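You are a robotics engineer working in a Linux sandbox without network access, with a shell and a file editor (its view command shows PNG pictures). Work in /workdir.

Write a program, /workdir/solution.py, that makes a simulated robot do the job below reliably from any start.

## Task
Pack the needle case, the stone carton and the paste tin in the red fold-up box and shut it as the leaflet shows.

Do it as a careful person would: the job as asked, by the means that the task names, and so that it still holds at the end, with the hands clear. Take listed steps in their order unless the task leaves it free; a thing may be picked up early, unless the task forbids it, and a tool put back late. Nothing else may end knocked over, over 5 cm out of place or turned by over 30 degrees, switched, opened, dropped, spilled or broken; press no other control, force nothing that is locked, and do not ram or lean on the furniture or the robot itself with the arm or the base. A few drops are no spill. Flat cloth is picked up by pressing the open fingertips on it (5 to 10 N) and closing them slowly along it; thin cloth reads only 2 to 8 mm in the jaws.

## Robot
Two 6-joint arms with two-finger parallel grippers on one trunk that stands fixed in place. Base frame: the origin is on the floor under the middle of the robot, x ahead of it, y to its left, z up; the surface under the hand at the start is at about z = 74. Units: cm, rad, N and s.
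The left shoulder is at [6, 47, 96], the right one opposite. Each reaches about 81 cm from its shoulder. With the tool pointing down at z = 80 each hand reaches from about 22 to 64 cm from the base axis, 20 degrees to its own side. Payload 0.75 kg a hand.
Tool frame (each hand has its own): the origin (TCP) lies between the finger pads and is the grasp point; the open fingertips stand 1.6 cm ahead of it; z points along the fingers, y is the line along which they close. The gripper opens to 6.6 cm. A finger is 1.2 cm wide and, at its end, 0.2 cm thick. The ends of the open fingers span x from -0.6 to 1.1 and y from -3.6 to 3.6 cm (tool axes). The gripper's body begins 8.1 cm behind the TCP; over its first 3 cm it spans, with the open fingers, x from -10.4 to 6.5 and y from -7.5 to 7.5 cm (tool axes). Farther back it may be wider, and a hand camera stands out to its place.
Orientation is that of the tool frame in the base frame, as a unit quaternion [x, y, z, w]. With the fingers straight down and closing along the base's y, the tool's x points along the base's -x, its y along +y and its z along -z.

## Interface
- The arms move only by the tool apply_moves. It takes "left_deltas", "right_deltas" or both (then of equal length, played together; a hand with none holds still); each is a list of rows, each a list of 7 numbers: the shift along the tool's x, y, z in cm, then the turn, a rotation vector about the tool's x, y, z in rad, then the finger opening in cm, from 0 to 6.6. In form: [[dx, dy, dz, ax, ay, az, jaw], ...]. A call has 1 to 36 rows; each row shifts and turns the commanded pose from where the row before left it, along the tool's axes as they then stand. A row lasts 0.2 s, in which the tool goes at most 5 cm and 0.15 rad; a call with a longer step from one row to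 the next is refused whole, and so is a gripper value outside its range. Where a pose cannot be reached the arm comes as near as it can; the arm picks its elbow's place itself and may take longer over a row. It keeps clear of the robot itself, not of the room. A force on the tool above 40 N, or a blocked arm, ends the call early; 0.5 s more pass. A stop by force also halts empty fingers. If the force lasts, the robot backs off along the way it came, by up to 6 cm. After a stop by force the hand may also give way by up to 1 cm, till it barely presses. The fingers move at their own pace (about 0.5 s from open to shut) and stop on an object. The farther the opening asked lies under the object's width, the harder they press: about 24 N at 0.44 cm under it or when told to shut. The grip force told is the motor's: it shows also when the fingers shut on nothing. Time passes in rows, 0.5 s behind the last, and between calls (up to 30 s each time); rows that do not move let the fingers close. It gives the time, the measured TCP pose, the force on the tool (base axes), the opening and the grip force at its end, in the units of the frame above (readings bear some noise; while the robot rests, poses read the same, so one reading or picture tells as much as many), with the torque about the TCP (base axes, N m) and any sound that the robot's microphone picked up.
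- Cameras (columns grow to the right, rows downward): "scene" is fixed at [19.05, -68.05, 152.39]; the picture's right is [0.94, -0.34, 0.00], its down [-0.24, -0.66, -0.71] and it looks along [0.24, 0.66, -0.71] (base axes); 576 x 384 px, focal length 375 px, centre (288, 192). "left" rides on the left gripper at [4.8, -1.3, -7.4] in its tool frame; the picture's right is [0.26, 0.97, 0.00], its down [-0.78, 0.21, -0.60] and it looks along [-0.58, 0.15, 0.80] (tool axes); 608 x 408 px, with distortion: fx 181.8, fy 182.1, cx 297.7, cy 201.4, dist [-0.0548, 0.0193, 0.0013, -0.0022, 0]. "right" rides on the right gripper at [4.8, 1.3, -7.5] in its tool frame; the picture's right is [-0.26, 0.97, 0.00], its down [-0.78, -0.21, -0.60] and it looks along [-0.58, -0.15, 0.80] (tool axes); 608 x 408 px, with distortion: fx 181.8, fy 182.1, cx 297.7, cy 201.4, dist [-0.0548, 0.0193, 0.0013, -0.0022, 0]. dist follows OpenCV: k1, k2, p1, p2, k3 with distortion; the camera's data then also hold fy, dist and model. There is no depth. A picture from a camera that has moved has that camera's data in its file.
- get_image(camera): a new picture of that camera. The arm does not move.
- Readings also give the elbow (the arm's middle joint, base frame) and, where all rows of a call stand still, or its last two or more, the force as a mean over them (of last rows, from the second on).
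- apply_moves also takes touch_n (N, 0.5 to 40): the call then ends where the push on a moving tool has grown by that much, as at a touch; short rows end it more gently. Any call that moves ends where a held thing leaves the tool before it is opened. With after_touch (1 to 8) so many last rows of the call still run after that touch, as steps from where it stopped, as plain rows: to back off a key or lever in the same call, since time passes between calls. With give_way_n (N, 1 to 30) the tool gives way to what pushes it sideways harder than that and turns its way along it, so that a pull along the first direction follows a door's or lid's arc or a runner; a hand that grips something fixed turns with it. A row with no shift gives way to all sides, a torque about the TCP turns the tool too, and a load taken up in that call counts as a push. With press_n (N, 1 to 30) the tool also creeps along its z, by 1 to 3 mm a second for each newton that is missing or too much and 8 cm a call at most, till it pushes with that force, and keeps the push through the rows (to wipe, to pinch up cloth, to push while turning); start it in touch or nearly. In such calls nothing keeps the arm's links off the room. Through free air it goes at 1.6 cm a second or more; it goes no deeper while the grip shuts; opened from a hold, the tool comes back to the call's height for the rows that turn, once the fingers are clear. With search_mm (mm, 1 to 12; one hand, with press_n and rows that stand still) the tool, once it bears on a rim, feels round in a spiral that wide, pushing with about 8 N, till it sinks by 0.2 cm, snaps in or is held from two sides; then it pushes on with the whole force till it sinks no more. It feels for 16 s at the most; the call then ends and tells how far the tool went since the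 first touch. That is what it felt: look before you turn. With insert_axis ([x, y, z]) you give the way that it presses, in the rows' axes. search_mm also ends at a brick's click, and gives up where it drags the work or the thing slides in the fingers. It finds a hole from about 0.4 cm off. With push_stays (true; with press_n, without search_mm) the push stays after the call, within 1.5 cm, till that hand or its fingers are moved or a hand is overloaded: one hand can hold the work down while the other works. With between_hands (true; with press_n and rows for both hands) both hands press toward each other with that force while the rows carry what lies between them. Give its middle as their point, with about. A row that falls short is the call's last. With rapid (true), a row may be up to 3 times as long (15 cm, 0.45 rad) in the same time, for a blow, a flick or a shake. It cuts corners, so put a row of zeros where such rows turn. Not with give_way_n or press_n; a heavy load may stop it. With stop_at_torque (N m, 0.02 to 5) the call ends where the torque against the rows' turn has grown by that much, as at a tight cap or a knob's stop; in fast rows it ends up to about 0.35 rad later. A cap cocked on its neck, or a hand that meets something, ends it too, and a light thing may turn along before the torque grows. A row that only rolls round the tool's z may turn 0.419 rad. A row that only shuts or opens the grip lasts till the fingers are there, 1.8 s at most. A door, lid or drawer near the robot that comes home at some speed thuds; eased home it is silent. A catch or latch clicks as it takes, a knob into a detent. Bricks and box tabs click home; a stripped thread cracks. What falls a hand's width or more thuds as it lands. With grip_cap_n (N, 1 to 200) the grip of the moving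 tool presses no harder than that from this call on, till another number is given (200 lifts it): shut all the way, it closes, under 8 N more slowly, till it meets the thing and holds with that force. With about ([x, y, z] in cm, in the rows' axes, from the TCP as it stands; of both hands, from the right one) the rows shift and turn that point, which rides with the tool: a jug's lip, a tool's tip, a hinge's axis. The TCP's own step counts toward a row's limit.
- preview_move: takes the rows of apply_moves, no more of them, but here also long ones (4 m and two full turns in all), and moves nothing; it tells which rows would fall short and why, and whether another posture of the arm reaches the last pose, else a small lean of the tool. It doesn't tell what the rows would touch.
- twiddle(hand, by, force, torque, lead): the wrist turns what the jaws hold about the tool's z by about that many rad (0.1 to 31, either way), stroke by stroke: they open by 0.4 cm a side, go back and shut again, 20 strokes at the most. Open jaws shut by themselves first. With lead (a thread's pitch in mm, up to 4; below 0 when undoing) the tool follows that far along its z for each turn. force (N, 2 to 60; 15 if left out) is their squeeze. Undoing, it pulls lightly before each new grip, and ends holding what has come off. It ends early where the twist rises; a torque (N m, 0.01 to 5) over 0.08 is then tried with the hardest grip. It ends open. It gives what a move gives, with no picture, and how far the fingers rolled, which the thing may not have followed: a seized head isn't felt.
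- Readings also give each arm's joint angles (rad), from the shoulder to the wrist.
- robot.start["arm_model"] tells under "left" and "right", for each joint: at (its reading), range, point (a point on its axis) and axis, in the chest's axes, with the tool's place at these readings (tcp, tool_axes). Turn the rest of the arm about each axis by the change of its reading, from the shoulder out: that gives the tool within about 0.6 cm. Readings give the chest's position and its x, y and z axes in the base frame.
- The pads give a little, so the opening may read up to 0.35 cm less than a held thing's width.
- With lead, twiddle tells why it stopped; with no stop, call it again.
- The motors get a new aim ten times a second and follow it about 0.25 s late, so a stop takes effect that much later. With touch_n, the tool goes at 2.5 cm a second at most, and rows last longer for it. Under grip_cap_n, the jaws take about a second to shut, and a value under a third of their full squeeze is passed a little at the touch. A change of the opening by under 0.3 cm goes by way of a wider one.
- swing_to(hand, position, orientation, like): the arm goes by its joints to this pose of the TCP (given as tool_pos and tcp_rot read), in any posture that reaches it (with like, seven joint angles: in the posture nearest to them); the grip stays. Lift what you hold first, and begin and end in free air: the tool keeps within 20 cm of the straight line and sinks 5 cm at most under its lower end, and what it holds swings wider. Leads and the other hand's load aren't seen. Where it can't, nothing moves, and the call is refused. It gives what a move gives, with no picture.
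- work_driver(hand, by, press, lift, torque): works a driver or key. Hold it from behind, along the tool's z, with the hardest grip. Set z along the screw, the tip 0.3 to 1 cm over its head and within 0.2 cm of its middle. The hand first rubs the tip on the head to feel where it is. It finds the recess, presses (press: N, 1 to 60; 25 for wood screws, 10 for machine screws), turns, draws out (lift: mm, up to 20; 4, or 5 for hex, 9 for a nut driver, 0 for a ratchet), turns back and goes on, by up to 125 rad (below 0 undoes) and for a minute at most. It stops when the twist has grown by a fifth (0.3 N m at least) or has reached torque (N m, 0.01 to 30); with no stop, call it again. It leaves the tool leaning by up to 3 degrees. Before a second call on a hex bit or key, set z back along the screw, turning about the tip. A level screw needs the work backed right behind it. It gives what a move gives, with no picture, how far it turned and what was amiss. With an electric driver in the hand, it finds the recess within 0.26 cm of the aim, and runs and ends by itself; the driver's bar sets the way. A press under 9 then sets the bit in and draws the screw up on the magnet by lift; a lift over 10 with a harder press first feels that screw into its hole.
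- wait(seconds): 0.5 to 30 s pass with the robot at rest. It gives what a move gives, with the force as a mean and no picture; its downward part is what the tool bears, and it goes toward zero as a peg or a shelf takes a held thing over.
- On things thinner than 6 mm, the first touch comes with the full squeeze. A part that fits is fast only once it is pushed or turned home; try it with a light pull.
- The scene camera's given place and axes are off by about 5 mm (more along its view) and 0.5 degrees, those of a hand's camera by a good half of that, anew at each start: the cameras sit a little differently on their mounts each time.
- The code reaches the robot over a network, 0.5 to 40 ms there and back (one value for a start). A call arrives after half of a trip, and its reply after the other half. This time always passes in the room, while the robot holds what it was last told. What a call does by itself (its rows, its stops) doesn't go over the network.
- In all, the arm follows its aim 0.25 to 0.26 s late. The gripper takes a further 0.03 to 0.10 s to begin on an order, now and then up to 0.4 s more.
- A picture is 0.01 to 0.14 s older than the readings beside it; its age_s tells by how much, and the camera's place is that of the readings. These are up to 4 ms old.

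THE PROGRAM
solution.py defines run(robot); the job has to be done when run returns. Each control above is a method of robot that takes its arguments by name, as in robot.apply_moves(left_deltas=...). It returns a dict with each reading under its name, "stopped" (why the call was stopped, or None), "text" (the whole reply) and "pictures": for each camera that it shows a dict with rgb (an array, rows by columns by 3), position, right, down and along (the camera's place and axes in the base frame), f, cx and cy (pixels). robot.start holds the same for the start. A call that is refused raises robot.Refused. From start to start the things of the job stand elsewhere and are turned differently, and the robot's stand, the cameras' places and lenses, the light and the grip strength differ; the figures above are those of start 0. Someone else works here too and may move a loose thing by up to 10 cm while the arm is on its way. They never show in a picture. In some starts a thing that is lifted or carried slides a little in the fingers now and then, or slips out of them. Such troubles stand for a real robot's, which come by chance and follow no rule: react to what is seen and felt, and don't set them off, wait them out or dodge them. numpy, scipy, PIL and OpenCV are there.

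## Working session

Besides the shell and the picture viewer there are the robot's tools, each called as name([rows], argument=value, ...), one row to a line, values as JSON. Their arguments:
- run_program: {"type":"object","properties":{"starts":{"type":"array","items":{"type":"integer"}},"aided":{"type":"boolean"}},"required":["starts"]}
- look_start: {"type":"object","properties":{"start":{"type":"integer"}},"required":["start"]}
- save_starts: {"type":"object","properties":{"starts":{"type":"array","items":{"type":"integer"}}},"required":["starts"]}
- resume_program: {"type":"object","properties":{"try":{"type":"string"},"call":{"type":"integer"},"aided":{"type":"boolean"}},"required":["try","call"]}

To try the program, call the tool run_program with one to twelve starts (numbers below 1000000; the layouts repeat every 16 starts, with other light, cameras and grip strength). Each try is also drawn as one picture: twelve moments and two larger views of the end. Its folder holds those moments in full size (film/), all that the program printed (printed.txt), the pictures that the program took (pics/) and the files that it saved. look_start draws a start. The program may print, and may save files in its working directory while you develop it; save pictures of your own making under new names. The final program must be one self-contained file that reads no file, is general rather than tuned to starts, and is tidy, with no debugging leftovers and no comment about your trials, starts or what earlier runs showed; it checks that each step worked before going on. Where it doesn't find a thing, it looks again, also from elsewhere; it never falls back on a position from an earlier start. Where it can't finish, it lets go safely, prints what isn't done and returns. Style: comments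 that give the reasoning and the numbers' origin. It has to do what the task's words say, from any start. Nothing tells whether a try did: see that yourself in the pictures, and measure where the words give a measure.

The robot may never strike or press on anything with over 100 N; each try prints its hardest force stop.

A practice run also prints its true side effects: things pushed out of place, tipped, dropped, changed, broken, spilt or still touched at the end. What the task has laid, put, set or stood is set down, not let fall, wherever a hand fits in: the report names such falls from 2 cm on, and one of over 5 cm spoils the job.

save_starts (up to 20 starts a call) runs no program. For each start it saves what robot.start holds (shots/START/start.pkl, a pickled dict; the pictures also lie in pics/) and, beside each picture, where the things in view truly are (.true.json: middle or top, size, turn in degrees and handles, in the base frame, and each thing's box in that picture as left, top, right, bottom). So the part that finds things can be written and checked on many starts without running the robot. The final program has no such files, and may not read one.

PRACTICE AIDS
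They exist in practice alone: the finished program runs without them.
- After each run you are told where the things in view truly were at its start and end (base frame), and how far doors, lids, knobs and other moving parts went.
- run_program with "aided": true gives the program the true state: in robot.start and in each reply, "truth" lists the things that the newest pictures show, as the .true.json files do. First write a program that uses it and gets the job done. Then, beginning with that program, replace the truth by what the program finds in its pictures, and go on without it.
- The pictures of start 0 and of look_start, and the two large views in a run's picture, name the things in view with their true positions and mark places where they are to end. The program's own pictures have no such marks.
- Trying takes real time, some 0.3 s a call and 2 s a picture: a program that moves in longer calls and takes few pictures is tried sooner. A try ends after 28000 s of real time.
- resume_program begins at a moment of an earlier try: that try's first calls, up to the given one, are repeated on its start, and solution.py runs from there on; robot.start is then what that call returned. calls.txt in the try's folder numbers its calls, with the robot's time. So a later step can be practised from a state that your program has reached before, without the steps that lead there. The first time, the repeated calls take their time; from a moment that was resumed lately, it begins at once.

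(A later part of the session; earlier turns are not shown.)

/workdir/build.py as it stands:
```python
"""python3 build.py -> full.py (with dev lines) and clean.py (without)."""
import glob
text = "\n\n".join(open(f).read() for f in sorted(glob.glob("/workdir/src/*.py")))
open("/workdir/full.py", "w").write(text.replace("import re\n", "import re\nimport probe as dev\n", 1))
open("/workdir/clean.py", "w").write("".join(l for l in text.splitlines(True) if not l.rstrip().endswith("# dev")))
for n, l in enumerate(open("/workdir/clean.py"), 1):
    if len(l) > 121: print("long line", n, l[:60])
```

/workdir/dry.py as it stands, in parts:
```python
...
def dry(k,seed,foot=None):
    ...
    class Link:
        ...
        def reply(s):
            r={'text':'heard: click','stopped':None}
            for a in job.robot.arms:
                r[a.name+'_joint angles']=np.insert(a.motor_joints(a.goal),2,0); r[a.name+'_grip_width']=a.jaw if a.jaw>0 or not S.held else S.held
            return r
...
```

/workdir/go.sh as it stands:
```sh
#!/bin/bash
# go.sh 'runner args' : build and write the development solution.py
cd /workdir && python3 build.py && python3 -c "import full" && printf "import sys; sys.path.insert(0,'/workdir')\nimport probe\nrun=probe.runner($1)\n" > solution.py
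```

```bash
cd /workdir && sed -i "s/a.jaw if a.jaw>0 or not S.held else S.held/max(a.jaw,0.2) if a.jaw>0 or not S.held else S.held/" dry.py && python3 build.py && time python3 dry.py "range(16)" "[1]" 2>&1 | tail -50; ./go.sh ""; cat solution.py; cat sl.py
```

```text
leaflet l sides/fold/sweep_side 3 [(-0.1, 2), (-0.1, 5), (0.1, 14)]
leaflet l sides/tip/heave 3 [(-0.4, 5), (-0.3, 14), (-0.2, 2)]
leaflet r sides/fold/sweep_side 1 [(0.1, 13)]
leaflet r sides/tip/heave 1 [(-0.4, 13)]
platform r sides/tip/heave 2 [(0.4, 14), (0.7, 2)]
[763, 760, 801, 739, 767, 805, 758, 748, 760, 750, 749, 752, 762, 756, 786, 750]
import sys; sys.path.insert(0,'/workdir')
import probe
run=probe.runner()
"""Only what is unusual in a run's log."""
import sys,re,glob
for run in sys.argv[1:]:
  for f in sorted(glob.glob(f'/workdir/runs/{run}*/log.txt')):
    print('==',f.split('/')[-2]); st=''; prev=''; tops=[]; lows=[]; errs=[]
    for l in open(f):
        l=re.sub(r' +',' ',l.strip()).replace('; the commanded pose is now the measured one','')
        if l.startswith('STAGE'): st=l.split()[1]
        if l.startswith('. top'): tops.append(' '.join(re.findall(r'-?\d+\.\d?',l)[:3:2]))
        if l.startswith('. low') and st!='9': lows.append(re.findall(r'-?\d+\.\d*',l)[2])
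        if l.startswith('LOOK'):
            prev=l; m=re.search(r'err (\S+) (\S+)',l)
            if m: errs.append((float(m[1]),float(m[2])))
            bad=[x for x in re.findall(r'(\S+) (-?\d+)\((-?\d+)\)',l) if abs(int(x[1])-int(x[2]))>10 and not (x[1]=='0' and x[0][:2] in('fe','be'))]
            if bad: print(st,l.split(' at ')[0],*['%s %s(%s)'%x for x in bad])
        elif l.startswith('NOT DONE'): print(st,l[:30],'<-',prev[:130])
        elif re.match(r'Trying|travel|foot|END|\[\d+ t=|full\.|\w*Error|calibration',l) and 'left the tool' not in l and 'click' not in l: print(st,l[:170])
        elif l.startswith('ITEM') and (float(re.search(r'\] (\S+)',l)[1])>0.4 or 'SIDE' in l or not l.endswith('tilt 0')): print(st,l)
    if errs: print('tops',' | '.join(tops),'lows',*lows,'err x %.1f..%.1f y %.1f..%.1f'%(min(e[0] for e in errs),max(e[0] for e in errs),min(e[1] for e in errs),max(e[1] for e in errs)))
real	1m45.900s
user	1m43.270s
sys	0m2.694s
```

run_program(starts=[10,12,15,1], aided=true)

```text
start 10: the program ran to its end; ended at 879 s after 371 calls; force stops 0; side effects: none; picture: runs/079_start10/film.png
truly, at the start (base frame, cm): needle case middle [59.2, 33.6, 74.9], turned 170.0 degrees; red fold-up box inside top [36.5, 4.6, 74.3], turned 159.0 degrees; stone carton middle [47.3, -48.0, 75.0], turned -102.0 degrees; paste tin middle [29.7, 32.2, 75.0], turned 23.0 degrees; red fold-up box middle [36.6, 4.8, 74.1], turned 159.0 degrees; red fold-up box wall top middle [41.5, 17.7, 74.1], turned to -0.0 degrees (shut 90.0, open 0.0); red fold-up box front wall middle [40.5, 15.1, 74.1], turned to -0.0 degrees (shut 90.0, open 0.0); red fold-up box inner wall middle [42.5, 20.2, 74.1], turned to 0.0 degrees (shut 90.0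, open 0.0); red fold-up box right front ear middle [29.8, 19.4, 74.1], turned to -0.0 degrees (shut 90.0, open 0.0); red fold-up box right side middle [25.8, 8.9, 74.1], turned to 0.0 degrees (shut 90.0, open 0.0); red fold-up box left front ear middle [51.4, 11.2, 74.1], turned to -0.0 degrees (shut 90.0, open 0.0); red fold-up box left side middle [47.4, 0.7, 74.1], turned to 0.0 degrees (shut 90.0, open 0.0); red fold-up box back wall middle [32.6, -5.6, 74.1], turned to -0.0 degrees (shut 90.0, open 0.0); red fold-up box right back ear middle [21.9, -1.4, 74.1], turned to 0.0 degrees (shut 90.0, open 0.0); red fold-up box lid middle [28.9, -15.4, 74.1], turned to 0.0 degrees (shut 90.0, open 0.0); red fold-up box right lid wing middle [18.9, -12.0, 74.1], turned to 0.0 degrees (shut 90.0, open 0.0)
truly, at the end (base frame, cm): red fold-up box wall top middle [39.4, 13.4, 79.0], turned to 86.6 degrees (shut 90.0, open 0.0); red fold-up box front wall middle [39.4, 13.7, 76.6], turned to 89.4 degrees (shut 90.0, open 0.0); red fold-up box inner wall middle [39.4, 13.0, 76.6], turned to 92.5 degrees (shut 90.0, open 0.0); red fold-up box lid flap middle [39.4, 12.6, 76.5], turned to 85.5 degrees (shut 90.0, open 0.0); red fold-up box lid middle [39.2, 4.4, 78.7], turned to 94.2 degrees (shut 90.0, open 0.0); red fold-up box right side middle [30.0, 5.3, 76.6], turned to 89.5 degrees (shut 90.0, open 0.0); red fold-up box right lid wing middle [30.5, 4.9, 76.8], turned to 89.7 degrees (shut 90.0, open 0.0); red fold-up box back wall middle [38.9, -3.7, 76.6], turned to 87.5 degrees (shut 90.0, open 0.0); red fold-up box left side middle [48.4, 4.8, 76.6], turned to 89.5 degrees (shut 90.0, open 0.0)
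truly, parts that move: red fold-up box wall top turns from 90 (shut) to 0 (open) degrees: -0 at the start, -0 to 91.9 on the way, 86.6 at the end; red fold-up box front wall turns from 90 (shut) to 0 (open) degrees: -0 at the start, -8.7 to 90.6 on the way, 89.4 at the end; red fold-up box inner wall turns from 90 (shut) to 0 (open) degrees: 0 at the start, 0 to 134.4 on the way, 92.5 at the end; red fold-up box right front ear turns from 90 (shut) to 0 (open) degrees: -0 at the start, -54.1 to 131.8 on the way, 89.6 at the end; red fold-up box right side turns from 90 (shut) to 0 (open) degrees: 0 at the start, -0.1 to 153.4 on the way, 89.5 at the end; red fold-up box left front ear turns from 90 (shut) to 0 (open) degrees: -0 at the start, -49.3 to 136 on the way, 89.6 at the end; red fold-up box left side turns from 90 (shut) to 0 (open) degrees: 0 at the start, -0.1 to 152.4 on the way, 89.5 at the end; red fold-up box back wall turns from 90 (shut) to 0 (open) degrees: -0 at the start, -1.7 to 90.7 on the way, 87.5 at the end
ok

start 12: the program ran to its end; ended at 894 s after 379 calls; force stops 0; side effects: none; picture: runs/079_start12/film.png
truly, at the start (base frame, cm): needle case middle [34.1, 28.9, 74.9], turned 45.0 degrees; red fold-up box inside top [45.2, 3.3, 74.3], turned -170.0 degrees; stone carton middle [39.7, -43.8, 75.0], turned -6.0 degrees; paste tin middle [36.2, 40.5, 75.0], turned -141.0 degrees; red fold-up box middle [45.2, 3.4, 74.1], turned -170.0 degrees; red fold-up box inner wall middle [42.4, 19.7, 74.1], turned to 0.0 degrees (shut 90.0, open 0.0); red fold-up box wall top middle [42.9, 17.1, 74.1], turned to -0.0 degrees (shut 90.0, open 0.0); red fold-up box front wall middle [43.3, 14.4, 74.1], turned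 to -0.0 degrees (shut 90.0, open 0.0); red fold-up box left front ear middle [54.7, 16.5, 74.1], turned to -0.0 degrees (shut 90.0, open 0.0); red fold-up box right front ear middle [31.9, 12.6, 74.1], turned to -0.0 degrees (shut 90.0, open 0.0); red fold-up box right back ear middle [35.7, -9.4, 74.1], turned to 0.0 degrees (shut 90.0, open 0.0); red fold-up box right side middle [33.8, 1.5, 74.1], turned to 0.0 degrees (shut 90.0, open 0.0); red fold-up box left side middle [56.6, 5.4, 74.1], turned to 0.0 degrees (shut 90.0, open 0.0); red fold-up box right lid wing middle [38.5, -20.0, 74.1], turned to 0.0 degrees (shut 90.0, open 0.0); red fold-up box back wall middle [47.1, -7.5, 74.1], turned to -0.0 degrees (shut 90.0, open 0.0); red fold-up box lid middle [48.9, -17.9, 74.1], turned to 0.0 degrees (shut 90.0, open 0.0)
truly, at the end (base frame, cm): red fold-up box wall top middle [38.7, 13.1, 79.0], turned to 87.9 degrees (shut 90.0, open 0.0); red fold-up box front wall middle [38.8, 13.4, 76.6], turned to 89.4 degrees (shut 90.0, open 0.0); red fold-up box inner wall middle [38.7, 12.7, 76.6], turned to 91.2 degrees (shut 90.0, open 0.0); red fold-up box lid flap middle [38.7, 12.2, 76.4], turned to 85.2 degrees (shut 90.0, open 0.0); red fold-up box lid middle [38.6, 4.0, 78.7], turned to 94.5 degrees (shut 90.0, open 0.0); red fold-up box right side middle [29.4, 4.9, 76.6], turned to 89.6 degrees (shut 90.0, open 0.0); red fold-up box back wall middle [38.5, -4.1, 76.6], turned to 87.5 degrees (shut 90.0, open 0.0); red fold-up box right lid wing middle [29.9, 4.4, 76.8], turned to 89.1 degrees (shut 90.0, open 0.0); red fold-up box left side middle [47.8, 4.6, 76.6], turned to 89.6 degrees (shut 90.0, open 0.0)
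truly, parts that move: red fold-up box inner wall turns from 90 (shut) to 0 (open) degrees: 0 at the start, 0 to 132.7 on the way, 91.2 at the end; red fold-up box wall top turns from 90 (shut) to 0 (open) degrees: -0 at the start, -0 to 91.2 on the way, 87.9 at the end; red fold-up box front wall turns from 90 (shut) to 0 (open) degrees: -0 at the start, -5.7 to 90.6 on the way, 89.4 at the end; red fold-up box left front ear turns from 90 (shut) to 0 (open) degrees: -0 at the start, -41.1 to 135.2 on the way, 89.6 at the end; red fold-up box right front ear turns from 90 (shut) to 0 (open) degrees: -0 at the start, -42 to 133.8 on the way, 89.6 at the end; red fold-up box right back ear turns from 90 (shut) to 0 (open) degrees: 0 at the start, -41.9 to 156.3 on the way, 89.5 at the end; red fold-up box right side turns from 90 (shut) to 0 (open) degrees: 0 at the start, 0 to 150.1 on the way, 89.6 at the end; red fold-up box left side turns from 90 (shut) to 0 (open) degrees: 0 at the start, -0.1 to 150 on the way, 89.6 at the end
ok

start 15: the program ran to its end; ended at 912 s after 394 calls; force stops 0; side effects: none; picture: runs/079_start15/film.png
truly, at the start (base frame, cm): needle case middle [65.9, 39.5, 74.9], turned 152.0 degrees; red fold-up box inside top [38.4, 12.2, 74.3], turned -170.0 degrees; stone carton middle [59.2, -35.2, 75.0], turned -102.0 degrees; paste tin middle [40.3, 40.8, 75.0], turned -91.0 degrees; red fold-up box middle [38.4, 12.4, 74.1], turned -170.0 degrees; red fold-up box wall top middle [36.0, 26.0, 74.1], turned to -0.0 degrees (shut 90.0, open 0.0); red fold-up box inner wall middle [35.5, 28.7, 74.1], turned to 0.0 degrees (shut 90.0, open 0.0); red fold-up box front wall middle [36.5, 23.3, 74.1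], turned to -0.0 degrees (shut 90.0, open 0.0); red fold-up box right back ear middle [28.9, -0.4, 74.1], turned to 0.0 degrees (shut 90.0, open 0.0); red fold-up box left front ear middle [47.8, 25.5, 74.1], turned to -0.0 degrees (shut 90.0, open 0.0); red fold-up box right lid wing middle [31.8, -11.0, 74.1], turned to 0.0 degrees (shut 90.0, open 0.0); red fold-up box back wall middle [40.3, 1.5, 74.1], turned to -0.0 degrees (shut 90.0, open 0.0); red fold-up box right side middle [27.0, 10.4, 74.1], turned to 0.0 degrees (shut 90.0, open 0.0); red fold-up box lid middle [42.1, -8.9, 74.1], turned to 0.0 degrees (shut 90.0, open 0.0); red fold-up box right front ear middle [25.1, 21.5, 74.1], turned to -0.0 degrees (shut 90.0, open 0.0); red fold-up box left side middle [49.8, 14.4, 74.1], turned to 0.0 degrees (shut 90.0, open 0.0)
truly, at the end (base frame, cm): red fold-up box middle [38.2, 4.5, 74.1], turned 180.0 degrees; red fold-up box wall top middle [38.2, 12.8, 79.0], turned to 85.4 degrees (shut 90.0, open 0.0); red fold-up box front wall middle [38.2, 13.2, 76.6], turned to 89.4 degrees (shut 90.0, open 0.0); red fold-up box inner wall middle [38.2, 12.5, 76.6], turned to 93.7 degrees (shut 90.0, open 0.0); red fold-up box lid flap middle [38.2, 12.0, 76.4], turned to 85.3 degrees (shut 90.0, open 0.0); red fold-up box lid middle [38.2, 3.8, 78.7], turned to 94.4 degrees (shut 90.0, open 0.0); red fold-up box back wall middle [38.2, -4.3, 76.6], turned to 87.5 degrees (shut 90.0, open 0.0); red fold-up box right side middle [29.0, 4.5, 76.6], turned to 89.6 degrees (shut 90.0, open 0.0); red fold-up box right lid wing middle [29.5, 4.0, 76.8], turned to 89.6 degrees (shut 90.0, open 0.0); red fold-up box left side middle [47.4, 4.5, 76.6], turned to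 89.6 degrees (shut 90.0, open 0.0)
truly, parts that move: red fold-up box wall top turns from 90 (shut) to 0 (open) degrees: -0 at the start, -0.1 to 89.8 on the way, 85.4 at the end; red fold-up box inner wall turns from 90 (shut) to 0 (open) degrees: 0 at the start, 0 to 125.6 on the way, 93.7 at the end; red fold-up box front wall turns from 90 (shut) to 0 (open) degrees: -0 at the start, -8 to 90.5 on the way, 89.4 at the end; red fold-up box right back ear turns from 90 (shut) to 0 (open) degrees: 0 at the start, -56.8 to 157.5 on the way, 89.5 at the end; red fold-up box left front ear turns from 90 (shut) to 0 (open) degrees: -0 at the start, -30.7 to 135.9 on the way, 89.6 at the end; red fold-up box right lid wing turns from 90 (shut) to 0 (open) degrees: 0 at the start, -0.3 to 151.2 on the way, 89.6 at the end; red fold-up box back wall turns from 90 (shut) to 0 (open) degrees: -0 at the start, -1.7 to 90.6 on the way, 87.5 at the end; red fold-up box right side turns from 90 (shut) to 0 (open) degrees: 0 at the start, 0 to 154.3 on the way, 89.6 at the end
ok

start 1: the program ran to its end; ended at 960 s after 409 calls; force stops 0; side effects: none; picture: runs/079_start1/film.png
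truly, at the start (base frame, cm): needle case middle [48.2, 27.7, 74.9], turned 79.0 degrees; red fold-up box inside top [28.0, 4.1, 74.3], turned 174.0 degrees; stone carton middle [31.1, -41.3, 75.0], turned 70.0 degrees; paste tin middle [29.6, 30.1, 75.0], turned -50.0 degrees; red fold-up box middle [28.0, 4.3, 74.1], turned 174.0 degrees; red fold-up box left back ear middle [38.3, -7.9, 74.1], turned to 0.0 degrees (shut 90.0, open 0.0); red fold-up box back wall middle [26.8, -6.8, 74.1], turned to -0.0 degrees (shut 90.0, open 0.0); red fold-up box left side middle [39.5, 3.0, 74.1], turned to 0.0 degrees (shut 90.0, open 0.0); red fold-up box left lid wing middle [36.1, -18.7, 74.1], turned to 0.0 degrees (shut 90.0, open 0.0); red fold-up box lid middle [25.7, -17.2, 74.1], turned to 0.0 degrees (shut 90.0, open 0.0); red fold-up box inner wall middle [29.8, 20.7, 74.1], turned to 0.0 degrees (shut 90.0, open 0.0); red fold-up box wall top middle [29.5, 18.0, 74.1], turned to -0.0 degrees (shut 90.0, open 0.0); red fold-up box left front ear middle [40.7, 14.2, 74.1], turned to -0.0 degrees (shut 90.0, open 0.0); red fold-up box front wall middle [29.2, 15.3, 74.1], turned to -0.0 degrees (shut 90.0, open 0.0); red fold-up box lid flap middle [24.6, -27.3, 74.1], turned to 0.0 degrees (shut 90.0, open 0.0); red fold-up box right front ear middle [17.7, 16.7, 74.1], turned to -0.0 degrees (shut 90.0, open 0.0)
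truly, at the end (base frame, cm): red fold-up box inside top [37.6, 3.8, 74.3], turned 180.0 degrees; red fold-up box middle [37.6, 4.0, 74.1], turned 180.0 degrees; red fold-up box wall top middle [37.6, 12.3, 79.0], turned to 90.4 degrees (shut 90.0, open 0.0); red fold-up box front wall middle [37.6, 12.6, 76.6], turned to 89.4 degrees (shut 90.0, open 0.0); red fold-up box inner wall middle [37.6, 11.9, 76.6], turned to 88.7 degrees (shut 90.0, open 0.0); red fold-up box lid flap middle [37.6, 11.5, 76.4], turned to 85.2 degrees (shut 90.0, open 0.0); red fold-up box back wall middle [37.5, -4.8, 76.6], turned to 87.6 degrees (shut 90.0, open 0.0); red fold-up box lid middle [37.6, 3.3, 78.6], turned to 94.5 degrees (shut 90.0, open 0.0); red fold-up box right side middle [28.4, 4.0, 76.6], turned to 90.2 degrees (shut 90.0, open 0.0); red fold-up box right lid wing middle [28.8, 3.5, 76.8], turned to 89.1 degrees (shut 90.0, open 0.0); red fold-up box left side middle [46.7, 3.9, 76.6], turned to 89.6 degrees (shut 90.0, open 0.0)
truly, parts that move: red fold-up box left back ear turns from 90 (shut) to 0 (open) degrees: 0 at the start, -34.9 to 156.8 on the way, 89.6 at the end; red fold-up box back wall turns from 90 (shut) to 0 (open) degrees: -0 at the start, -1.6 to 90.6 on the way, 87.6 at the end; red fold-up box left side turns from 90 (shut) to 0 (open) degrees: 0 at the start, -0.2 to 148.4 on the way, 89.6 at the end; red fold-up box left lid wing turns from 90 (shut) to 0 (open) degrees: 0 at the start, 0 to 145.8 on the way, 87.8 at the end; red fold-up box lid turns from 90 (shut) to 0 (open) degrees: 0 at the start, -7.8 to 94.7 on the way, 94.5 at the end; red fold-up box inner wall turns from 90 (shut) to 0 (open) degrees: 0 at the start, 0 to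 130.5 on the way, 88.7 at the end; red fold-up box wall top turns from 90 (shut) to 0 (open) degrees: -0 at the start, -0 to 93.8 on the way, 90.4 at the end; red fold-up box left front ear turns from 90 (shut) to 0 (open) degrees: -0 at the start, -34.9 to 135.4 on the way, 89.6 at the end
ok
```

```bash
cd /workdir && python3 sl.py 079
```

```text
== 079_start1
0 calibration [ 28.84 4.06 173.26] [[-0.36 0.12 0.09 2.49 -3.56 0.4 -0.27 0.29 -0.27 0.03 0.34 0.09]
0 foot 61.0
5 travel [-2. 0.3] [-0.8 1.5 1.5]
5 NOT DONE roll () <- LOOK #262 t=595 votes 281/1 at [ 39.2 3.5 177.8] err 0.8 -0.4 -0 | inner 66(72) top 47(44) fe- 79(86) front 53(52) fe+ 80(88)
11 LOOK #406 t=952 votes 398/1 flap 70(85)
11 END #409 t=960 real 795
tops 13.9 14.1 | 15.1 15.0 | 14.4 10.0 lows -0.05 0.07 3.83 err x 0.5..1.1 y -0.6..0.0
== 079_start10
0 calibration [ 36.86 4.36 158.14] [[ 1.81 0.15 0.11 -2.36 -3.39 -4.76 0.03 -0.24 0.05 0.27 0.34 0.15]
0 foot 64.5
11 END #371 t=879 real 741
tops 13.9 14.2 | 15.1 15.0 | 14.2 10.3 lows -0.04 0.07 4.13 err x 0.2..0.5 y -0.8..-0.3
== 079_start12
0 calibration [ 45.4 2.89 188.7 ] [[ 2.73 0.41 -0.37 -4.4 -3. 1.13 0.32 -0.02 -0.26 -0.27 0.15 0.19]
0 foot 67.0
11 END #379 t=894 real 746
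tops 13.9 14.3 | 15.1 15.1 | 14.2 10.2 lows 0.02 0.16 4.13 err x -0.1..0.5 y -0.7..-0.3
== 079_start15
0 calibration [ 38.69 11.92 189.42] [[ 1.04 0.04 -0.38 -0.35 -2.18 6.4 0.29 -0.09 -0.26 -0.23 -0.06 -0.14]
0 foot 65.5
0 ITEM #45 needle [ 66.3 38.7 145.3] 0.50 err 0.4 -0.8 -7 z 0.9 tilt 0
7 Trying again: the stone carton is not in the jaws
7 NOT DONE put (<full.Item objec <- LOOK #305 t=667 votes 422/9 at [ 38.5 2.8 179.4] err 0.3 -0.7 -1 | top 84(88) back 9(8)
11 LOOK #391 t=904 votes 411/6 flap 70(85)
11 END #394 t=912 real 758
tops 13.8 14.5 | 15.1 15.1 | 14.4 10.0 lows 0.16 0.03 4.04 err x 0.1..0.6 y -0.7..-0.4
```

View /workdir/runs/079_start15/film.png

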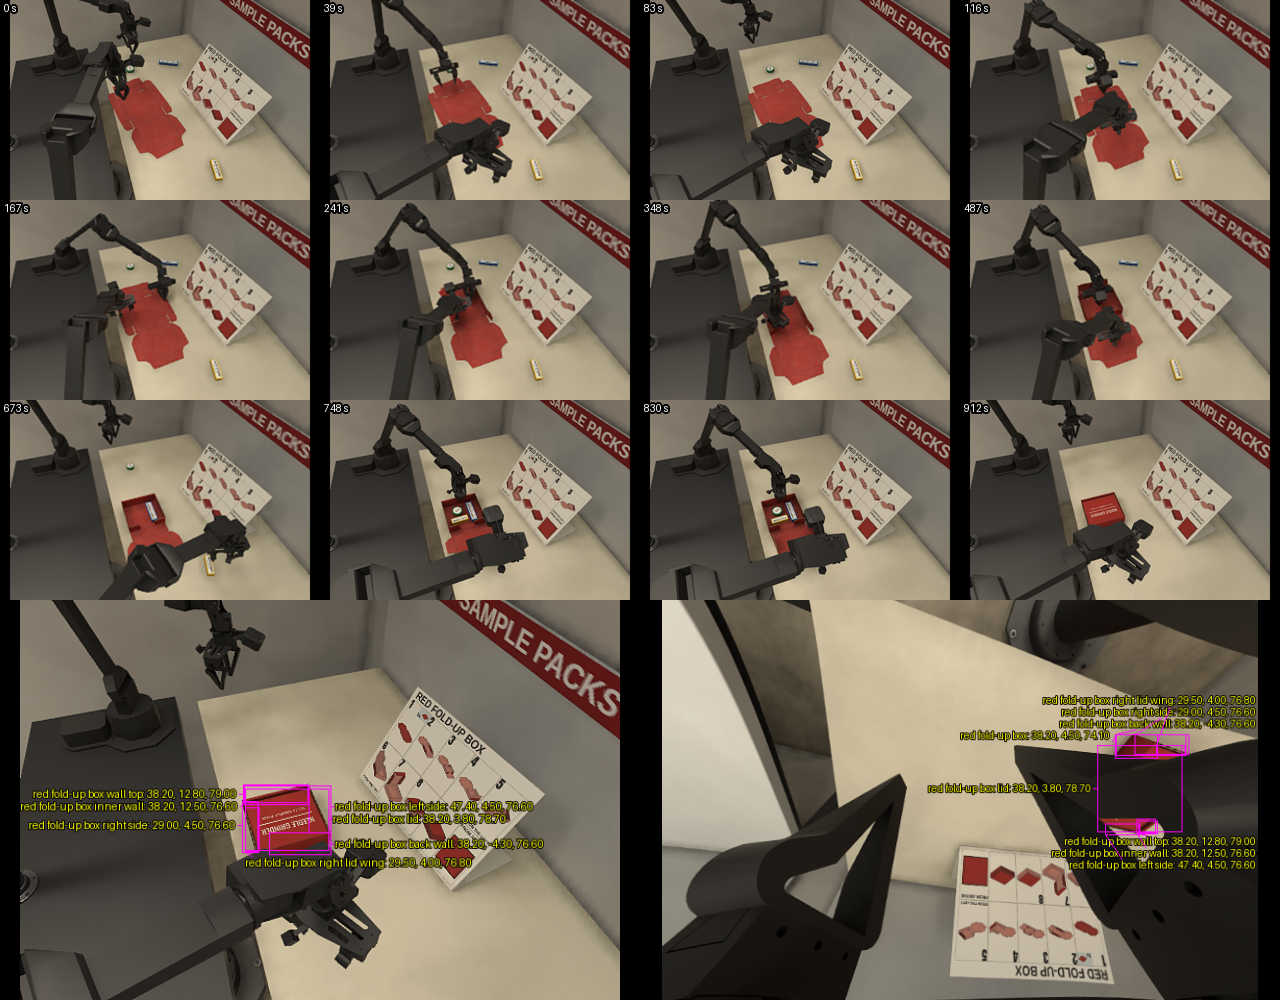

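```bash
cd /workdir && sed -n '/STAGE 7/,/STAGE 8/p' runs/079_start15/log.txt | cut -c1-220; sed -n '/STAGE 4/,/STAGE 6/p' runs/079_start1/log.txt | cut -c1-200
```

```text
STAGE 7 pack the things #275 t=623 real 478
  ITEM #277 needle [ 66.8  38.4 -28.8] 0.04 err 0.9 -1.1 -1 z 0.9 tilt 0
  ITEM #279 needle [ 66.8  38.5 -28.6] 0.04 err 0.9 -1.0 -1 z 0.9 tilt 0
   held (array([42.87,  2.16, 89.31]), (12.5, 3.4, 1.9), np.float64(0.10934753459135849)) [ 42.96   2.54 -90.84] -0.2697371278606937
  ITEM #290 needle [42.9  2.8 89.3] 0.05 err 0.2 -0.7 0 z 1.2 tilt 0
  ITEM #292 stone  [ 59.3 -35.8  77.4] 0.09 err 0.1 -0.6 -1 z 1.0 tilt 0
  ITEM #294 stone  [ 59.4 -35.7  77.3] 0.11 err 0.2 -0.5 -1 z 1.0 tilt 0
   [296 t=655] ['stopped in row 10 (right hand): the held thing left the tool; the commanded pose is now the measured one']
Trying again: the stone carton is not in the jaws
  LOOK #305 t=667 votes 422/9 at [ 38.5   2.8 179.4] err 0.3 -0.7 -1 | top 84(88) back 9(8)
NOT DONE put (<full.Item object at 0x7fd41b9eb890>,)
  ITEM #307 stone  [ 57.5 -33.1  72.3] 0.11 err 0.2 -0.5 -1 z 1.0 tilt 0
  ITEM #309 stone  [ 57.4 -33.1  72.3] 0.09 err 0.1 -0.5 -1 z 1.0 tilt 0
  ITEM #311 stone  [ 57.4 -33.1  72.2] 0.12 err 0.1 -0.5 -1 z 1.0 tilt 0
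   held (array([ 36.03,  -0.73, 178.4 ]), (8.5, 3.0, 2.0), np.float64(0.17865241217159072)) [35.97 -0.49 -0.61] -0.31693219553983454
  ITEM #322 stone  [35.9 -0.4  1.3] 0.05 err 0.3 -0.7 -1 z 1.3 tilt 0
  ITEM #324 paste  [42.1 43.   0.5] 0.06 err 1.1 -0.6 0 z 1.0 tilt 0
  ITEM #326 paste  [42.1 43.   0.6] 0.07 err 1.1 -0.6 0 z 1.0 tilt 0
   held (array([36.16,  5.09, -0.88]), (5.4, 5.4, 2.0), np.float64(0.1529972534824606)) [ 36.13   5.21 269.39] -0.13828408459586683
  ITEM #332 paste  [36.1  5.4 52.3] 0.10 err 0.3 -0.6 0 z 1.3 tilt 0
CHECKPOINT 8 call 332
STAGE 8 raise the back wall #332 t=710 real 562
STAGE 4 crease the front wall #181 t=421 real 313
  LOOK #189 t=435 votes 188/22 at [ 38.6   8.9 179.6] err 1.0 -0.3 -0 | 
  LOOK #192 t=437 votes 345/2 at [ 38.5   8.9 179.8] err 0.9 -0.3 -0 | 
  LOOK #211 t=492 votes 299/2 at [ 38.4   8.9 180.4] err 0.9 -0.3 -1 | inner 66(66) front 23(25)
CHECKPOINT 5 call 211
STAGE 5 lock the front wall #211 t=492 real 371
  LOOK #220 t=506 votes 201/12 at [ 38.5   3.2 180. ] err 0.8 -0.3 -1 | 
  LOOK #229 t=527 votes 96/0 at [ 38.    3.  179.6] err 0.7 -0.4 -0 | s- 88(88) fe+ 80(88) s+ 86(92)
    . up [ 0.44 -0.17  3.9 ] w 6.58 F [ 3. -1.  2.] tilt 0
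    . over [0.46 0.99 1.87] w 3.61 F [4. 6. 5.] tilt 0
    . squeeze [-0.63 -0.15  2.46] w 1.29 F [10.  9. -2.] tilt 0
    . home [-0.28  0.28  2.08] w 1.23 F [-11.  -5.  -8.] tilt 0
    . jaw 0 [ 0.15 -0.54  2.73] w 0.84 F [-4. -4. -5.] tilt 0
    . jaw 1.3 [ 0.42 -0.46  2.68] w 1.34 F [-4. -4. -3.] tilt 0
    . jaw 0 [ 0.13 -0.5   2.78] w 0.84 F [-4. -3. -1.] tilt 0
    . jaw 1.5 [ 0.48 -0.56  2.77] w 1.54 F [-5. -5. -3.] tilt 0
    . jaw 0 [ 0.3  -0.62  2.95] w 1.29 F [-1. -1. -0.] tilt 0
    . jaw 1.3 [ 0.53 -0.63  2.95] w 1.6 F [-1. -1. -3.] tilt 0
    . jaw 0 [ 0.28 -0.65  3.05] w 1.15 F [-0. -1. -0.] tilt 0
    . jaw 1.5 [ 0.36 -0.64  3.08] w 1.46 F [-1. -1. -2.] tilt 0
    . jaw 0 [ 0.19 -0.65  3.15] w 1.23 F [-4. -4. -0.] tilt 0
    . jaw 1.3 [ 0.35 -0.69  3.2 ] w 1.34 F [-4. -5. -1.] tilt 0
    . jaw 0 [ 0.24 -0.7   3.2 ] w 1.15 F [-4. -5. -0.] tilt 0
    . jaw 1.5 [ 0.41 -0.65  3.2 ] w 1.46 F [-5. -5. -2.] tilt 0
   travel [-2.   0.3] [-0.8  1.5  1.5]
  LOOK #262 t=595 votes 281/1 at [ 39.2   3.5 177.8] err 0.8 -0.4 -0 | inner 66(72) top 47(44) fe- 79(86) front 53(52) fe+ 80(88)
NOT DONE roll ()
  LOOK #266 t=601 votes 84/2 at [ 39.3   3.9 177.7] err 0.9 0.0 -0 | inner 67(72) fe- 79(86) fe+ 80(88)
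    . up [ 0.26 -0.11  3.93] w 6.61 F [ 1. -1.  2.] tilt 0
    . over [0.59 1.08 1.47] w 3.58 F [6. 7. 3.] tilt 0
    . squeeze [-1.02 -0.59  3.04] w 1.09 F [10. 11. -3.] tilt 0
    . home [-0.15  0.28  2.92] w 1.12 F [-11.  -7.  -4.] tilt 0
    . jaw 0 [ 0.5  -0.13  3.03] w 0.84 F [-4. -5. -0.] tilt 0
   [277 t=630] ['heard: click, click']
    . jaw 1.3 [ 0.78 -0.21  3.14] w 1.34 F [-4. -5. -3.] tilt 0
  LOOK #288 t=659 votes 321/2 at [ 39.7   4.6 176.7] err 0.7 -0.2 -0 | inner 94(87) top 88(92) fe- 90(90) front 89(89) be+ 93(85)
CHECKPOINT 6 call 288
STAGE 6 crease the back wall #288 t=659 real 519
```

run_program(starts=[2,5,14,13], aided=true)

```text
start 2: the program ran to its end; ended at 906 s after 383 calls; force stops 0; side effects: none; picture: runs/080_start2/film.png
truly, at the start (base frame, cm): needle case middle [50.5, 40.1, 74.9], turned 136.0 degrees; red fold-up box inside top [39.8, 12.9, 74.3], turned 171.0 degrees; stone carton middle [33.6, -40.3, 75.0], turned 153.0 degrees; paste tin middle [38.2, 39.7, 75.0], turned -34.0 degrees; red fold-up box middle [39.8, 13.0, 74.1], turned 171.0 degrees; red fold-up box lid middle [36.3, -8.3, 74.1], turned to 0.0 degrees (shut 90.0, open 0.0); red fold-up box back wall middle [38.0, 2.1, 74.1], turned to -0.0 degrees (shut 90.0, open 0.0); red fold-up box right lid wing middle [25.8, -6.9, 74.1], turned to 0.0 degrees (shut 90.0, open 0.0); red fold-up box right back ear middle [26.6, 4.1, 74.1], turned to 0.0 degrees (shut 90.0, open 0.0); red fold-up box left lid wing middle [46.6, -10.3, 74.1], turned to 0.0 degrees (shut 90.0, open 0.0); red fold-up box lid flap middle [34.6, -18.3, 74.1], turned to 0.0 degrees (shut 90.0, open 0.0); red fold-up box left back ear middle [49.4, 0.3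, 74.1], turned to 0.0 degrees (shut 90.0, open 0.0); red fold-up box inner wall middle [42.5, 29.3, 74.1], turned to 0.0 degrees (shut 90.0, open 0.0); red fold-up box right side middle [28.4, 14.9, 74.1], turned to 0.0 degrees (shut 90.0, open 0.0); red fold-up box wall top middle [42.1, 26.7, 74.1], turned to -0.0 degrees (shut 90.0, open 0.0); red fold-up box left side middle [51.2, 11.2, 74.1], turned to 0.0 degrees (shut 90.0, open 0.0)
truly, at the end (base frame, cm): red fold-up box wall top middle [39.7, 12.1, 79.0], turned to 85.8 degrees (shut 90.0, open 0.0); red fold-up box front wall middle [39.8, 12.4, 76.6], turned to 89.4 degrees (shut 90.0, open 0.0); red fold-up box inner wall middle [39.7, 11.7, 76.6], turned to 93.3 degrees (shut 90.0, open 0.0); red fold-up box back wall middle [39.0, -5.0, 76.6], turned to 87.8 degrees (shut 90.0, open 0.0); red fold-up box lid middle [39.4, 3.1, 78.6], turned to 94.5 degrees (shut 90.0, open 0.0); red fold-up box right side middle [30.2, 4.2, 76.6], turned to 89.6 degrees (shut 90.0, open 0.0); red fold-up box right lid wing middle [30.6, 3.7, 76.8], turned to 88.6 degrees (shut 90.0, open 0.0); red fold-up box left side middle [48.6, 3.4, 76.6], turned to 89.6 degrees (shut 90.0, open 0.0)
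truly, parts that move: red fold-up box lid turns from 90 (shut) to 0 (open) degrees: 0 at the start, -5.9 to 94.5 on the way, 94.5 at the end; red fold-up box back wall turns from 90 (shut) to 0 (open) degrees: -0 at the start, -1.6 to 90.6 on the way, 87.8 at the end; red fold-up box right lid wing turns from 90 (shut) to 0 (open) degrees: 0 at the start, -0.5 to 149.2 on the way, 88.6 at the end; red fold-up box right back ear turns from 90 (shut) to 0 (open) degrees: 0 at the start, -69 to 158.2 on the way, 89.9 at the end; red fold-up box left lid wing turns from 90 (shut) to 0 (open) degrees: 0 at the start, 0 to 149.3 on the way, 87.8 at the end; red fold-up box lid flap turns from 90 (shut) to 0 (open) degrees: 0 at the start, -19.7 to 117 on the way, 85.3 at the end; red fold-up box left back ear turns from 90 (shut) to 0 (open) degrees: 0 at the start, -30.2 to 157.4 on the way, 89.9 at the end; red fold-up box inner wall turns from 90 (shut) to 0 (open) degrees: 0 at the start, 0 to 123.9 on the way, 93.3 at the end
ok

start 5: the program ran to its end; ended at 993 s after 440 calls; force stops 0; side effects: none; picture: runs/080_start5/film.png
truly, at the start (base frame, cm): needle case middle [39.3, 44.4, 74.9], turned 49.0 degrees; red fold-up box inside top [39.6, -0.2, 74.3], turned 165.0 degrees; stone carton middle [56.5, -36.6, 75.0], turned -174.0 degrees; paste tin middle [29.0, 23.5, 75.0], turned -41.0 degrees; red fold-up box middle [39.7, 0.0, 74.1], turned 165.0 degrees; red fold-up box back wall middle [36.9, -10.7, 74.1], turned to -0.0 degrees (shut 90.0, open 0.0); red fold-up box right back ear middle [25.7, -7.8, 74.1], turned to 0.0 degrees (shut 90.0, open 0.0); red fold-up box inner wall middle [43.8, 16.0, 74.1], turned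 to 0.0 degrees (shut 90.0, open 0.0); red fold-up box lid middle [34.2, -21.0, 74.1], turned to 0.0 degrees (shut 90.0, open 0.0); red fold-up box wall top middle [43.1, 13.3, 74.1], turned to -0.0 degrees (shut 90.0, open 0.0); red fold-up box right lid wing middle [23.9, -18.6, 74.1], turned to 0.0 degrees (shut 90.0, open 0.0); red fold-up box front wall middle [42.4, 10.7, 74.1], turned to -0.0 degrees (shut 90.0, open 0.0); red fold-up box right front ear middle [31.3, 13.8, 74.1], turned to -0.0 degrees (shut 90.0, open 0.0); red fold-up box right side middle [28.5, 2.9, 74.1], turned to 0.0 degrees (shut 90.0, open 0.0); red fold-up box left back ear middle [48.1, -13.6, 74.1], turned to 0.0 degrees (shut 90.0, open 0.0); red fold-up box left lid wing middle [44.4, -23.9, 74.1], turned to 0.0 degrees (shut 90.0, open 0.0)
truly, at the end (base frame, cm): red fold-up box inside top [38.5, 3.5, 74.3], turned -180.0 degrees; red fold-up box wall top middle [38.5, 12.0, 79.0], turned to 89.6 degrees (shut 90.0, open 0.0); red fold-up box front wall middle [38.5, 12.3, 76.6], turned to 89.4 degrees (shut 90.0, open 0.0); red fold-up box inner wall middle [38.5, 11.6, 76.6], turned to 89.5 degrees (shut 90.0, open 0.0); red fold-up box lid flap middle [38.5, 11.1, 76.4], turned to 85.0 degrees (shut 90.0, open 0.0); red fold-up box back wall middle [38.5, -5.1, 76.6], turned to 87.5 degrees (shut 90.0, open 0.0); red fold-up box lid middle [38.5, 2.9, 78.6], turned to 94.6 degrees (shut 90.0, open 0.0); red fold-up box right side middle [29.4, 3.6, 76.6], turned to 89.6 degrees (shut 90.0, open 0.0); red fold-up box right lid wing middle [29.8, 3.2, 76.8], turned to 89.2 degrees (shut 90.0, open 0.0); red fold-up box left side middle [47.7, 3.6, 76.6], turned to 89.6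 degrees (shut 90.0, open 0.0)
truly, parts that move: red fold-up box back wall turns from 90 (shut) to 0 (open) degrees: -0 at the start, -1.7 to 90.7 on the way, 87.5 at the end; red fold-up box right back ear turns from 90 (shut) to 0 (open) degrees: 0 at the start, -73 to 158.3 on the way, 89.4 at the end; red fold-up box inner wall turns from 90 (shut) to 0 (open) degrees: 0 at the start, 0 to 135.2 on the way, 89.5 at the end; red fold-up box lid turns from 90 (shut) to 0 (open) degrees: 0 at the start, -3.4 to 94.6 on the way, 94.6 at the end; red fold-up box wall top turns from 90 (shut) to 0 (open) degrees: -0 at the start, -0 to 93.2 on the way, 89.6 at the end; red fold-up box right lid wing turns from 90 (shut) to 0 (open) degrees: 0 at the start, -0.3 to 150.2 on the way, 89.2 at the end; red fold-up box front wall turns from 90 (shut) to 0 (open) degrees: -0 at the start, -8.5 to 90.5 on the way, 89.4 at the end; red fold-up box right front ear turns from 90 (shut) to 0 (open) degrees: -0 at the start, -73.1 to 129.9 on the way, 89.6 at the end
ok

start 14: the program ran to its end; ended at 895 s after 373 calls; force stops 0; side effects: none; picture: runs/080_start14/film.png
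truly, at the start (base frame, cm): needle case middle [27.2, 36.3, 74.9], turned 82.0 degrees; red fold-up box inside top [37.5, 2.6, 74.3], turned -177.0 degrees; stone carton middle [46.8, -40.1, 75.0], turned 171.0 degrees; paste tin middle [49.1, 26.5, 75.0], turned -112.0 degrees; red fold-up box middle [37.5, 2.8, 74.1], turned -177.0 degrees; red fold-up box back wall middle [38.0, -8.3, 74.1], turned to -0.0 degrees (shut 90.0, open 0.0); red fold-up box right back ear middle [26.4, -8.8, 74.1], turned to 0.0 degrees (shut 90.0, open 0.0); red fold-up box inner wall middle [36.8, 19.3, 74.1], turned to 0.0 degrees (shut 90.0, open 0.0); red fold-up box lid middle [38.5, -18.8, 74.1], turned to 0.0 degrees (shut 90.0, open 0.0); red fold-up box wall top middle [36.9, 16.6, 74.1], turned to -0.0 degrees (shut 90.0, open 0.0); red fold-up box right lid wing middle [27.9, -19.6, 74.1], turned to 0.0 degrees (shut 90.0, open 0.0); red fold-up box front wall middle [37.0, 13.8, 74.1], turned to -0.0 degrees (shut 90.0, open 0.0); red fold-up box left front ear middle [48.5, 14.5, 74.1], turned to -0.0 degrees (shut 90.0, open 0.0); red fold-up box right side middle [25.9, 2.2, 74.1], turned to 0.0 degrees (shut 90.0, open 0.0); red fold-up box left back ear middle [49.5, -7.7, 74.1], turned to 0.0 degrees (shut 90.0, open 0.0); red fold-up box left lid wing middle [49.0, -18.7, 74.1], turned to 0.0 degrees (shut 90.0, open 0.0)
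truly, at the end (base frame, cm): red fold-up box middle [38.3, 4.5, 74.1], turned 179.0 degrees; red fold-up box wall top middle [38.4, 12.8, 79.0], turned to 87.9 degrees (shut 90.0, open 0.0); red fold-up box front wall middle [38.4, 13.1, 76.6], turned to 89.4 degrees (shut 90.0, open 0.0); red fold-up box lid flap middle [38.4, 12.0, 76.4], turned to 85.4 degrees (shut 90.0, open 0.0); red fold-up box lid middle [38.3, 3.8, 78.7], turned to 94.3 degrees (shut 90.0, open 0.0); red fold-up box right side middle [29.1, 4.6, 76.6], turned to 89.6 degrees (shut 90.0, open 0.0); red fold-up box back wall middle [38.1, -4.3, 76.6], turned to 87.6 degrees (shut 90.0, open 0.0); red fold-up box right lid wing middle [29.5, 4.2, 76.8], turned to 88.5 degrees (shut 90.0, open 0.0); red fold-up box left side middle [47.4, 4.3, 76.6], turned to 89.6 degrees (shut 90.0, open 0.0)
truly, parts that move: red fold-up box back wall turns from 90 (shut) to 0 (open) degrees: -0 at the start, -1.7 to 90.6 on the way, 87.6 at the end; red fold-up box right back ear turns from 90 (shut) to 0 (open) degrees: 0 at the start, -53.5 to 156.9 on the way, 90.2 at the end; red fold-up box inner wall turns from 90 (shut) to 0 (open) degrees: 0 at the start, 0 to 123.1 on the way, 91.3 at the end; red fold-up box lid turns from 90 (shut) to 0 (open) degrees: 0 at the start, -6 to 94.3 on the way, 94.3 at the end; red fold-up box wall top turns from 90 (shut) to 0 (open) degrees: -0 at the start, -0 to 90.8 on the way, 87.9 at the end; red fold-up box right lid wing turns from 90 (shut) to 0 (open) degrees: 0 at the start, 0 to 149.2 on the way, 88.5 at the end; red fold-up box front wall turns from 90 (shut) to 0 (open) degrees: -0 at the start, -8.4 to 90.6 on the way, 89.4 at the end; red fold-up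 box left front ear turns from 90 (shut) to 0 (open) degrees: -0 at the start, -33.2 to 134.4 on the way, 89.6 at the end
ok

start 13: the program ran to its end; ended at 905 s after 376 calls; force stops 0; side effects: none; picture: runs/080_start13/film.png
truly, at the start (base frame, cm): needle case middle [42.9, 42.9, 74.9], turned -117.0 degrees; red fold-up box inside top [34.3, -4.3, 74.3], turned -19.0 degrees; stone carton middle [28.3, -50.7, 75.0], turned -93.0 degrees; paste tin middle [31.7, 38.6, 75.0], turned -74.0 degrees; red fold-up box middle [34.2, -4.4, 74.1], turned -19.0 degrees; red fold-up box left lid wing middle [31.5, 19.8, 74.1], turned to 0.0 degrees (shut 90.0, open 0.0); red fold-up box lid middle [41.3, 16.0, 74.1], turned to 0.0 degrees (shut 90.0, open 0.0); red fold-up box lid flap middle [44.7, 25.5, 74.1], turned to 0.0 degrees (shut 90.0, open 0.0); red fold-up box front wall middle [30.6, -14.9, 74.1], turned to -0.0 degrees (shut 90.0, open 0.0); red fold-up box back wall middle [37.9, 6.0, 74.1], turned to -0.0 degrees (shut 90.0, open 0.0); red fold-up box left back ear middle [27.0, 9.8, 74.1], turned to 0.0 degrees (shut 90.0, open 0.0); red fold-up box left front ear middle [19.6, -11.2, 74.1], turned to -0.0 degrees (shut 90.0, open 0.0); red fold-up box wall top middle [29.7, -17.5, 74.1], turned to -0.0 degrees (shut 90.0, open 0.0); red fold-up box inner wall middle [28.8, -20.0, 74.1], turned to 0.0 degrees (shut 90.0, open 0.0); red fold-up box left side middle [23.3, -0.6, 74.1], turned to 0.0 degrees (shut 90.0, open 0.0); red fold-up box right lid wing middle [51.4, 12.8, 74.1], turned to 0.0 degrees (shut 90.0, open 0.0)
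truly, at the end (base frame, cm): red fold-up box wall top middle [38.1, -11.7, 79.0], turned to 89.7 degrees (shut 90.0, open 0.0); red fold-up box front wall middle [38.1, -12.0, 76.6], turned to 89.4 degrees (shut 90.0, open 0.0); red fold-up box inner wall middle [38.1, -11.3, 76.6], turned to 89.4 degrees (shut 90.0, open 0.0); red fold-up box back wall middle [37.8, 5.4, 76.6], turned to 87.7 degrees (shut 90.0, open 0.0); red fold-up box left back ear middle [31.3, 4.9, 76.6], turned to 89.6 degrees (shut 90.0, open 0.0); red fold-up box lid middle [38.0, -2.6, 78.6], turned to 94.6 degrees (shut 90.0, open 0.0); red fold-up box left side middle [28.8, -3.5, 76.6], turned to 89.6 degrees (shut 90.0, open 0.0); red fold-up box left lid wing middle [29.2, -3.1, 76.8], turned to 88.9 degrees (shut 90.0, open 0.0); red fold-up box right side middle [47.1, -3.2, 76.6], turned to 89.6 degrees (shut 90.0, open 0.0)
truly, parts that move: red fold-up box left lid wing turns from 90 (shut) to 0 (open) degrees: 0 at the start, 0 to 149.5 on the way, 88.9 at the end; red fold-up box lid turns from 90 (shut) to 0 (open) degrees: 0 at the start, -4.8 to 94.6 on the way, 94.6 at the end; red fold-up box lid flap turns from 90 (shut) to 0 (open) degrees: 0 at the start, -18.5 to 116.7 on the way, 85.1 at the end; red fold-up box front wall turns from 90 (shut) to 0 (open) degrees: -0 at the start, -7.1 to 90.6 on the way, 89.4 at the end; red fold-up box back wall turns from 90 (shut) to 0 (open) degrees: -0 at the start, -1.6 to 90.6 on the way, 87.7 at the end; red fold-up box left back ear turns from 90 (shut) to 0 (open) degrees: 0 at the start, -69.6 to 158.2 on the way, 89.6 at the end; red fold-up box left front ear turns from 90 (shut) to 0 (open) degrees: -0 at the start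, -69.6 to 129.5 on the way, 89.6 at the end; red fold-up box wall top turns from 90 (shut) to 0 (open) degrees: -0 at the start, -0.1 to 92.8 on the way, 89.7 at the end
ok
```

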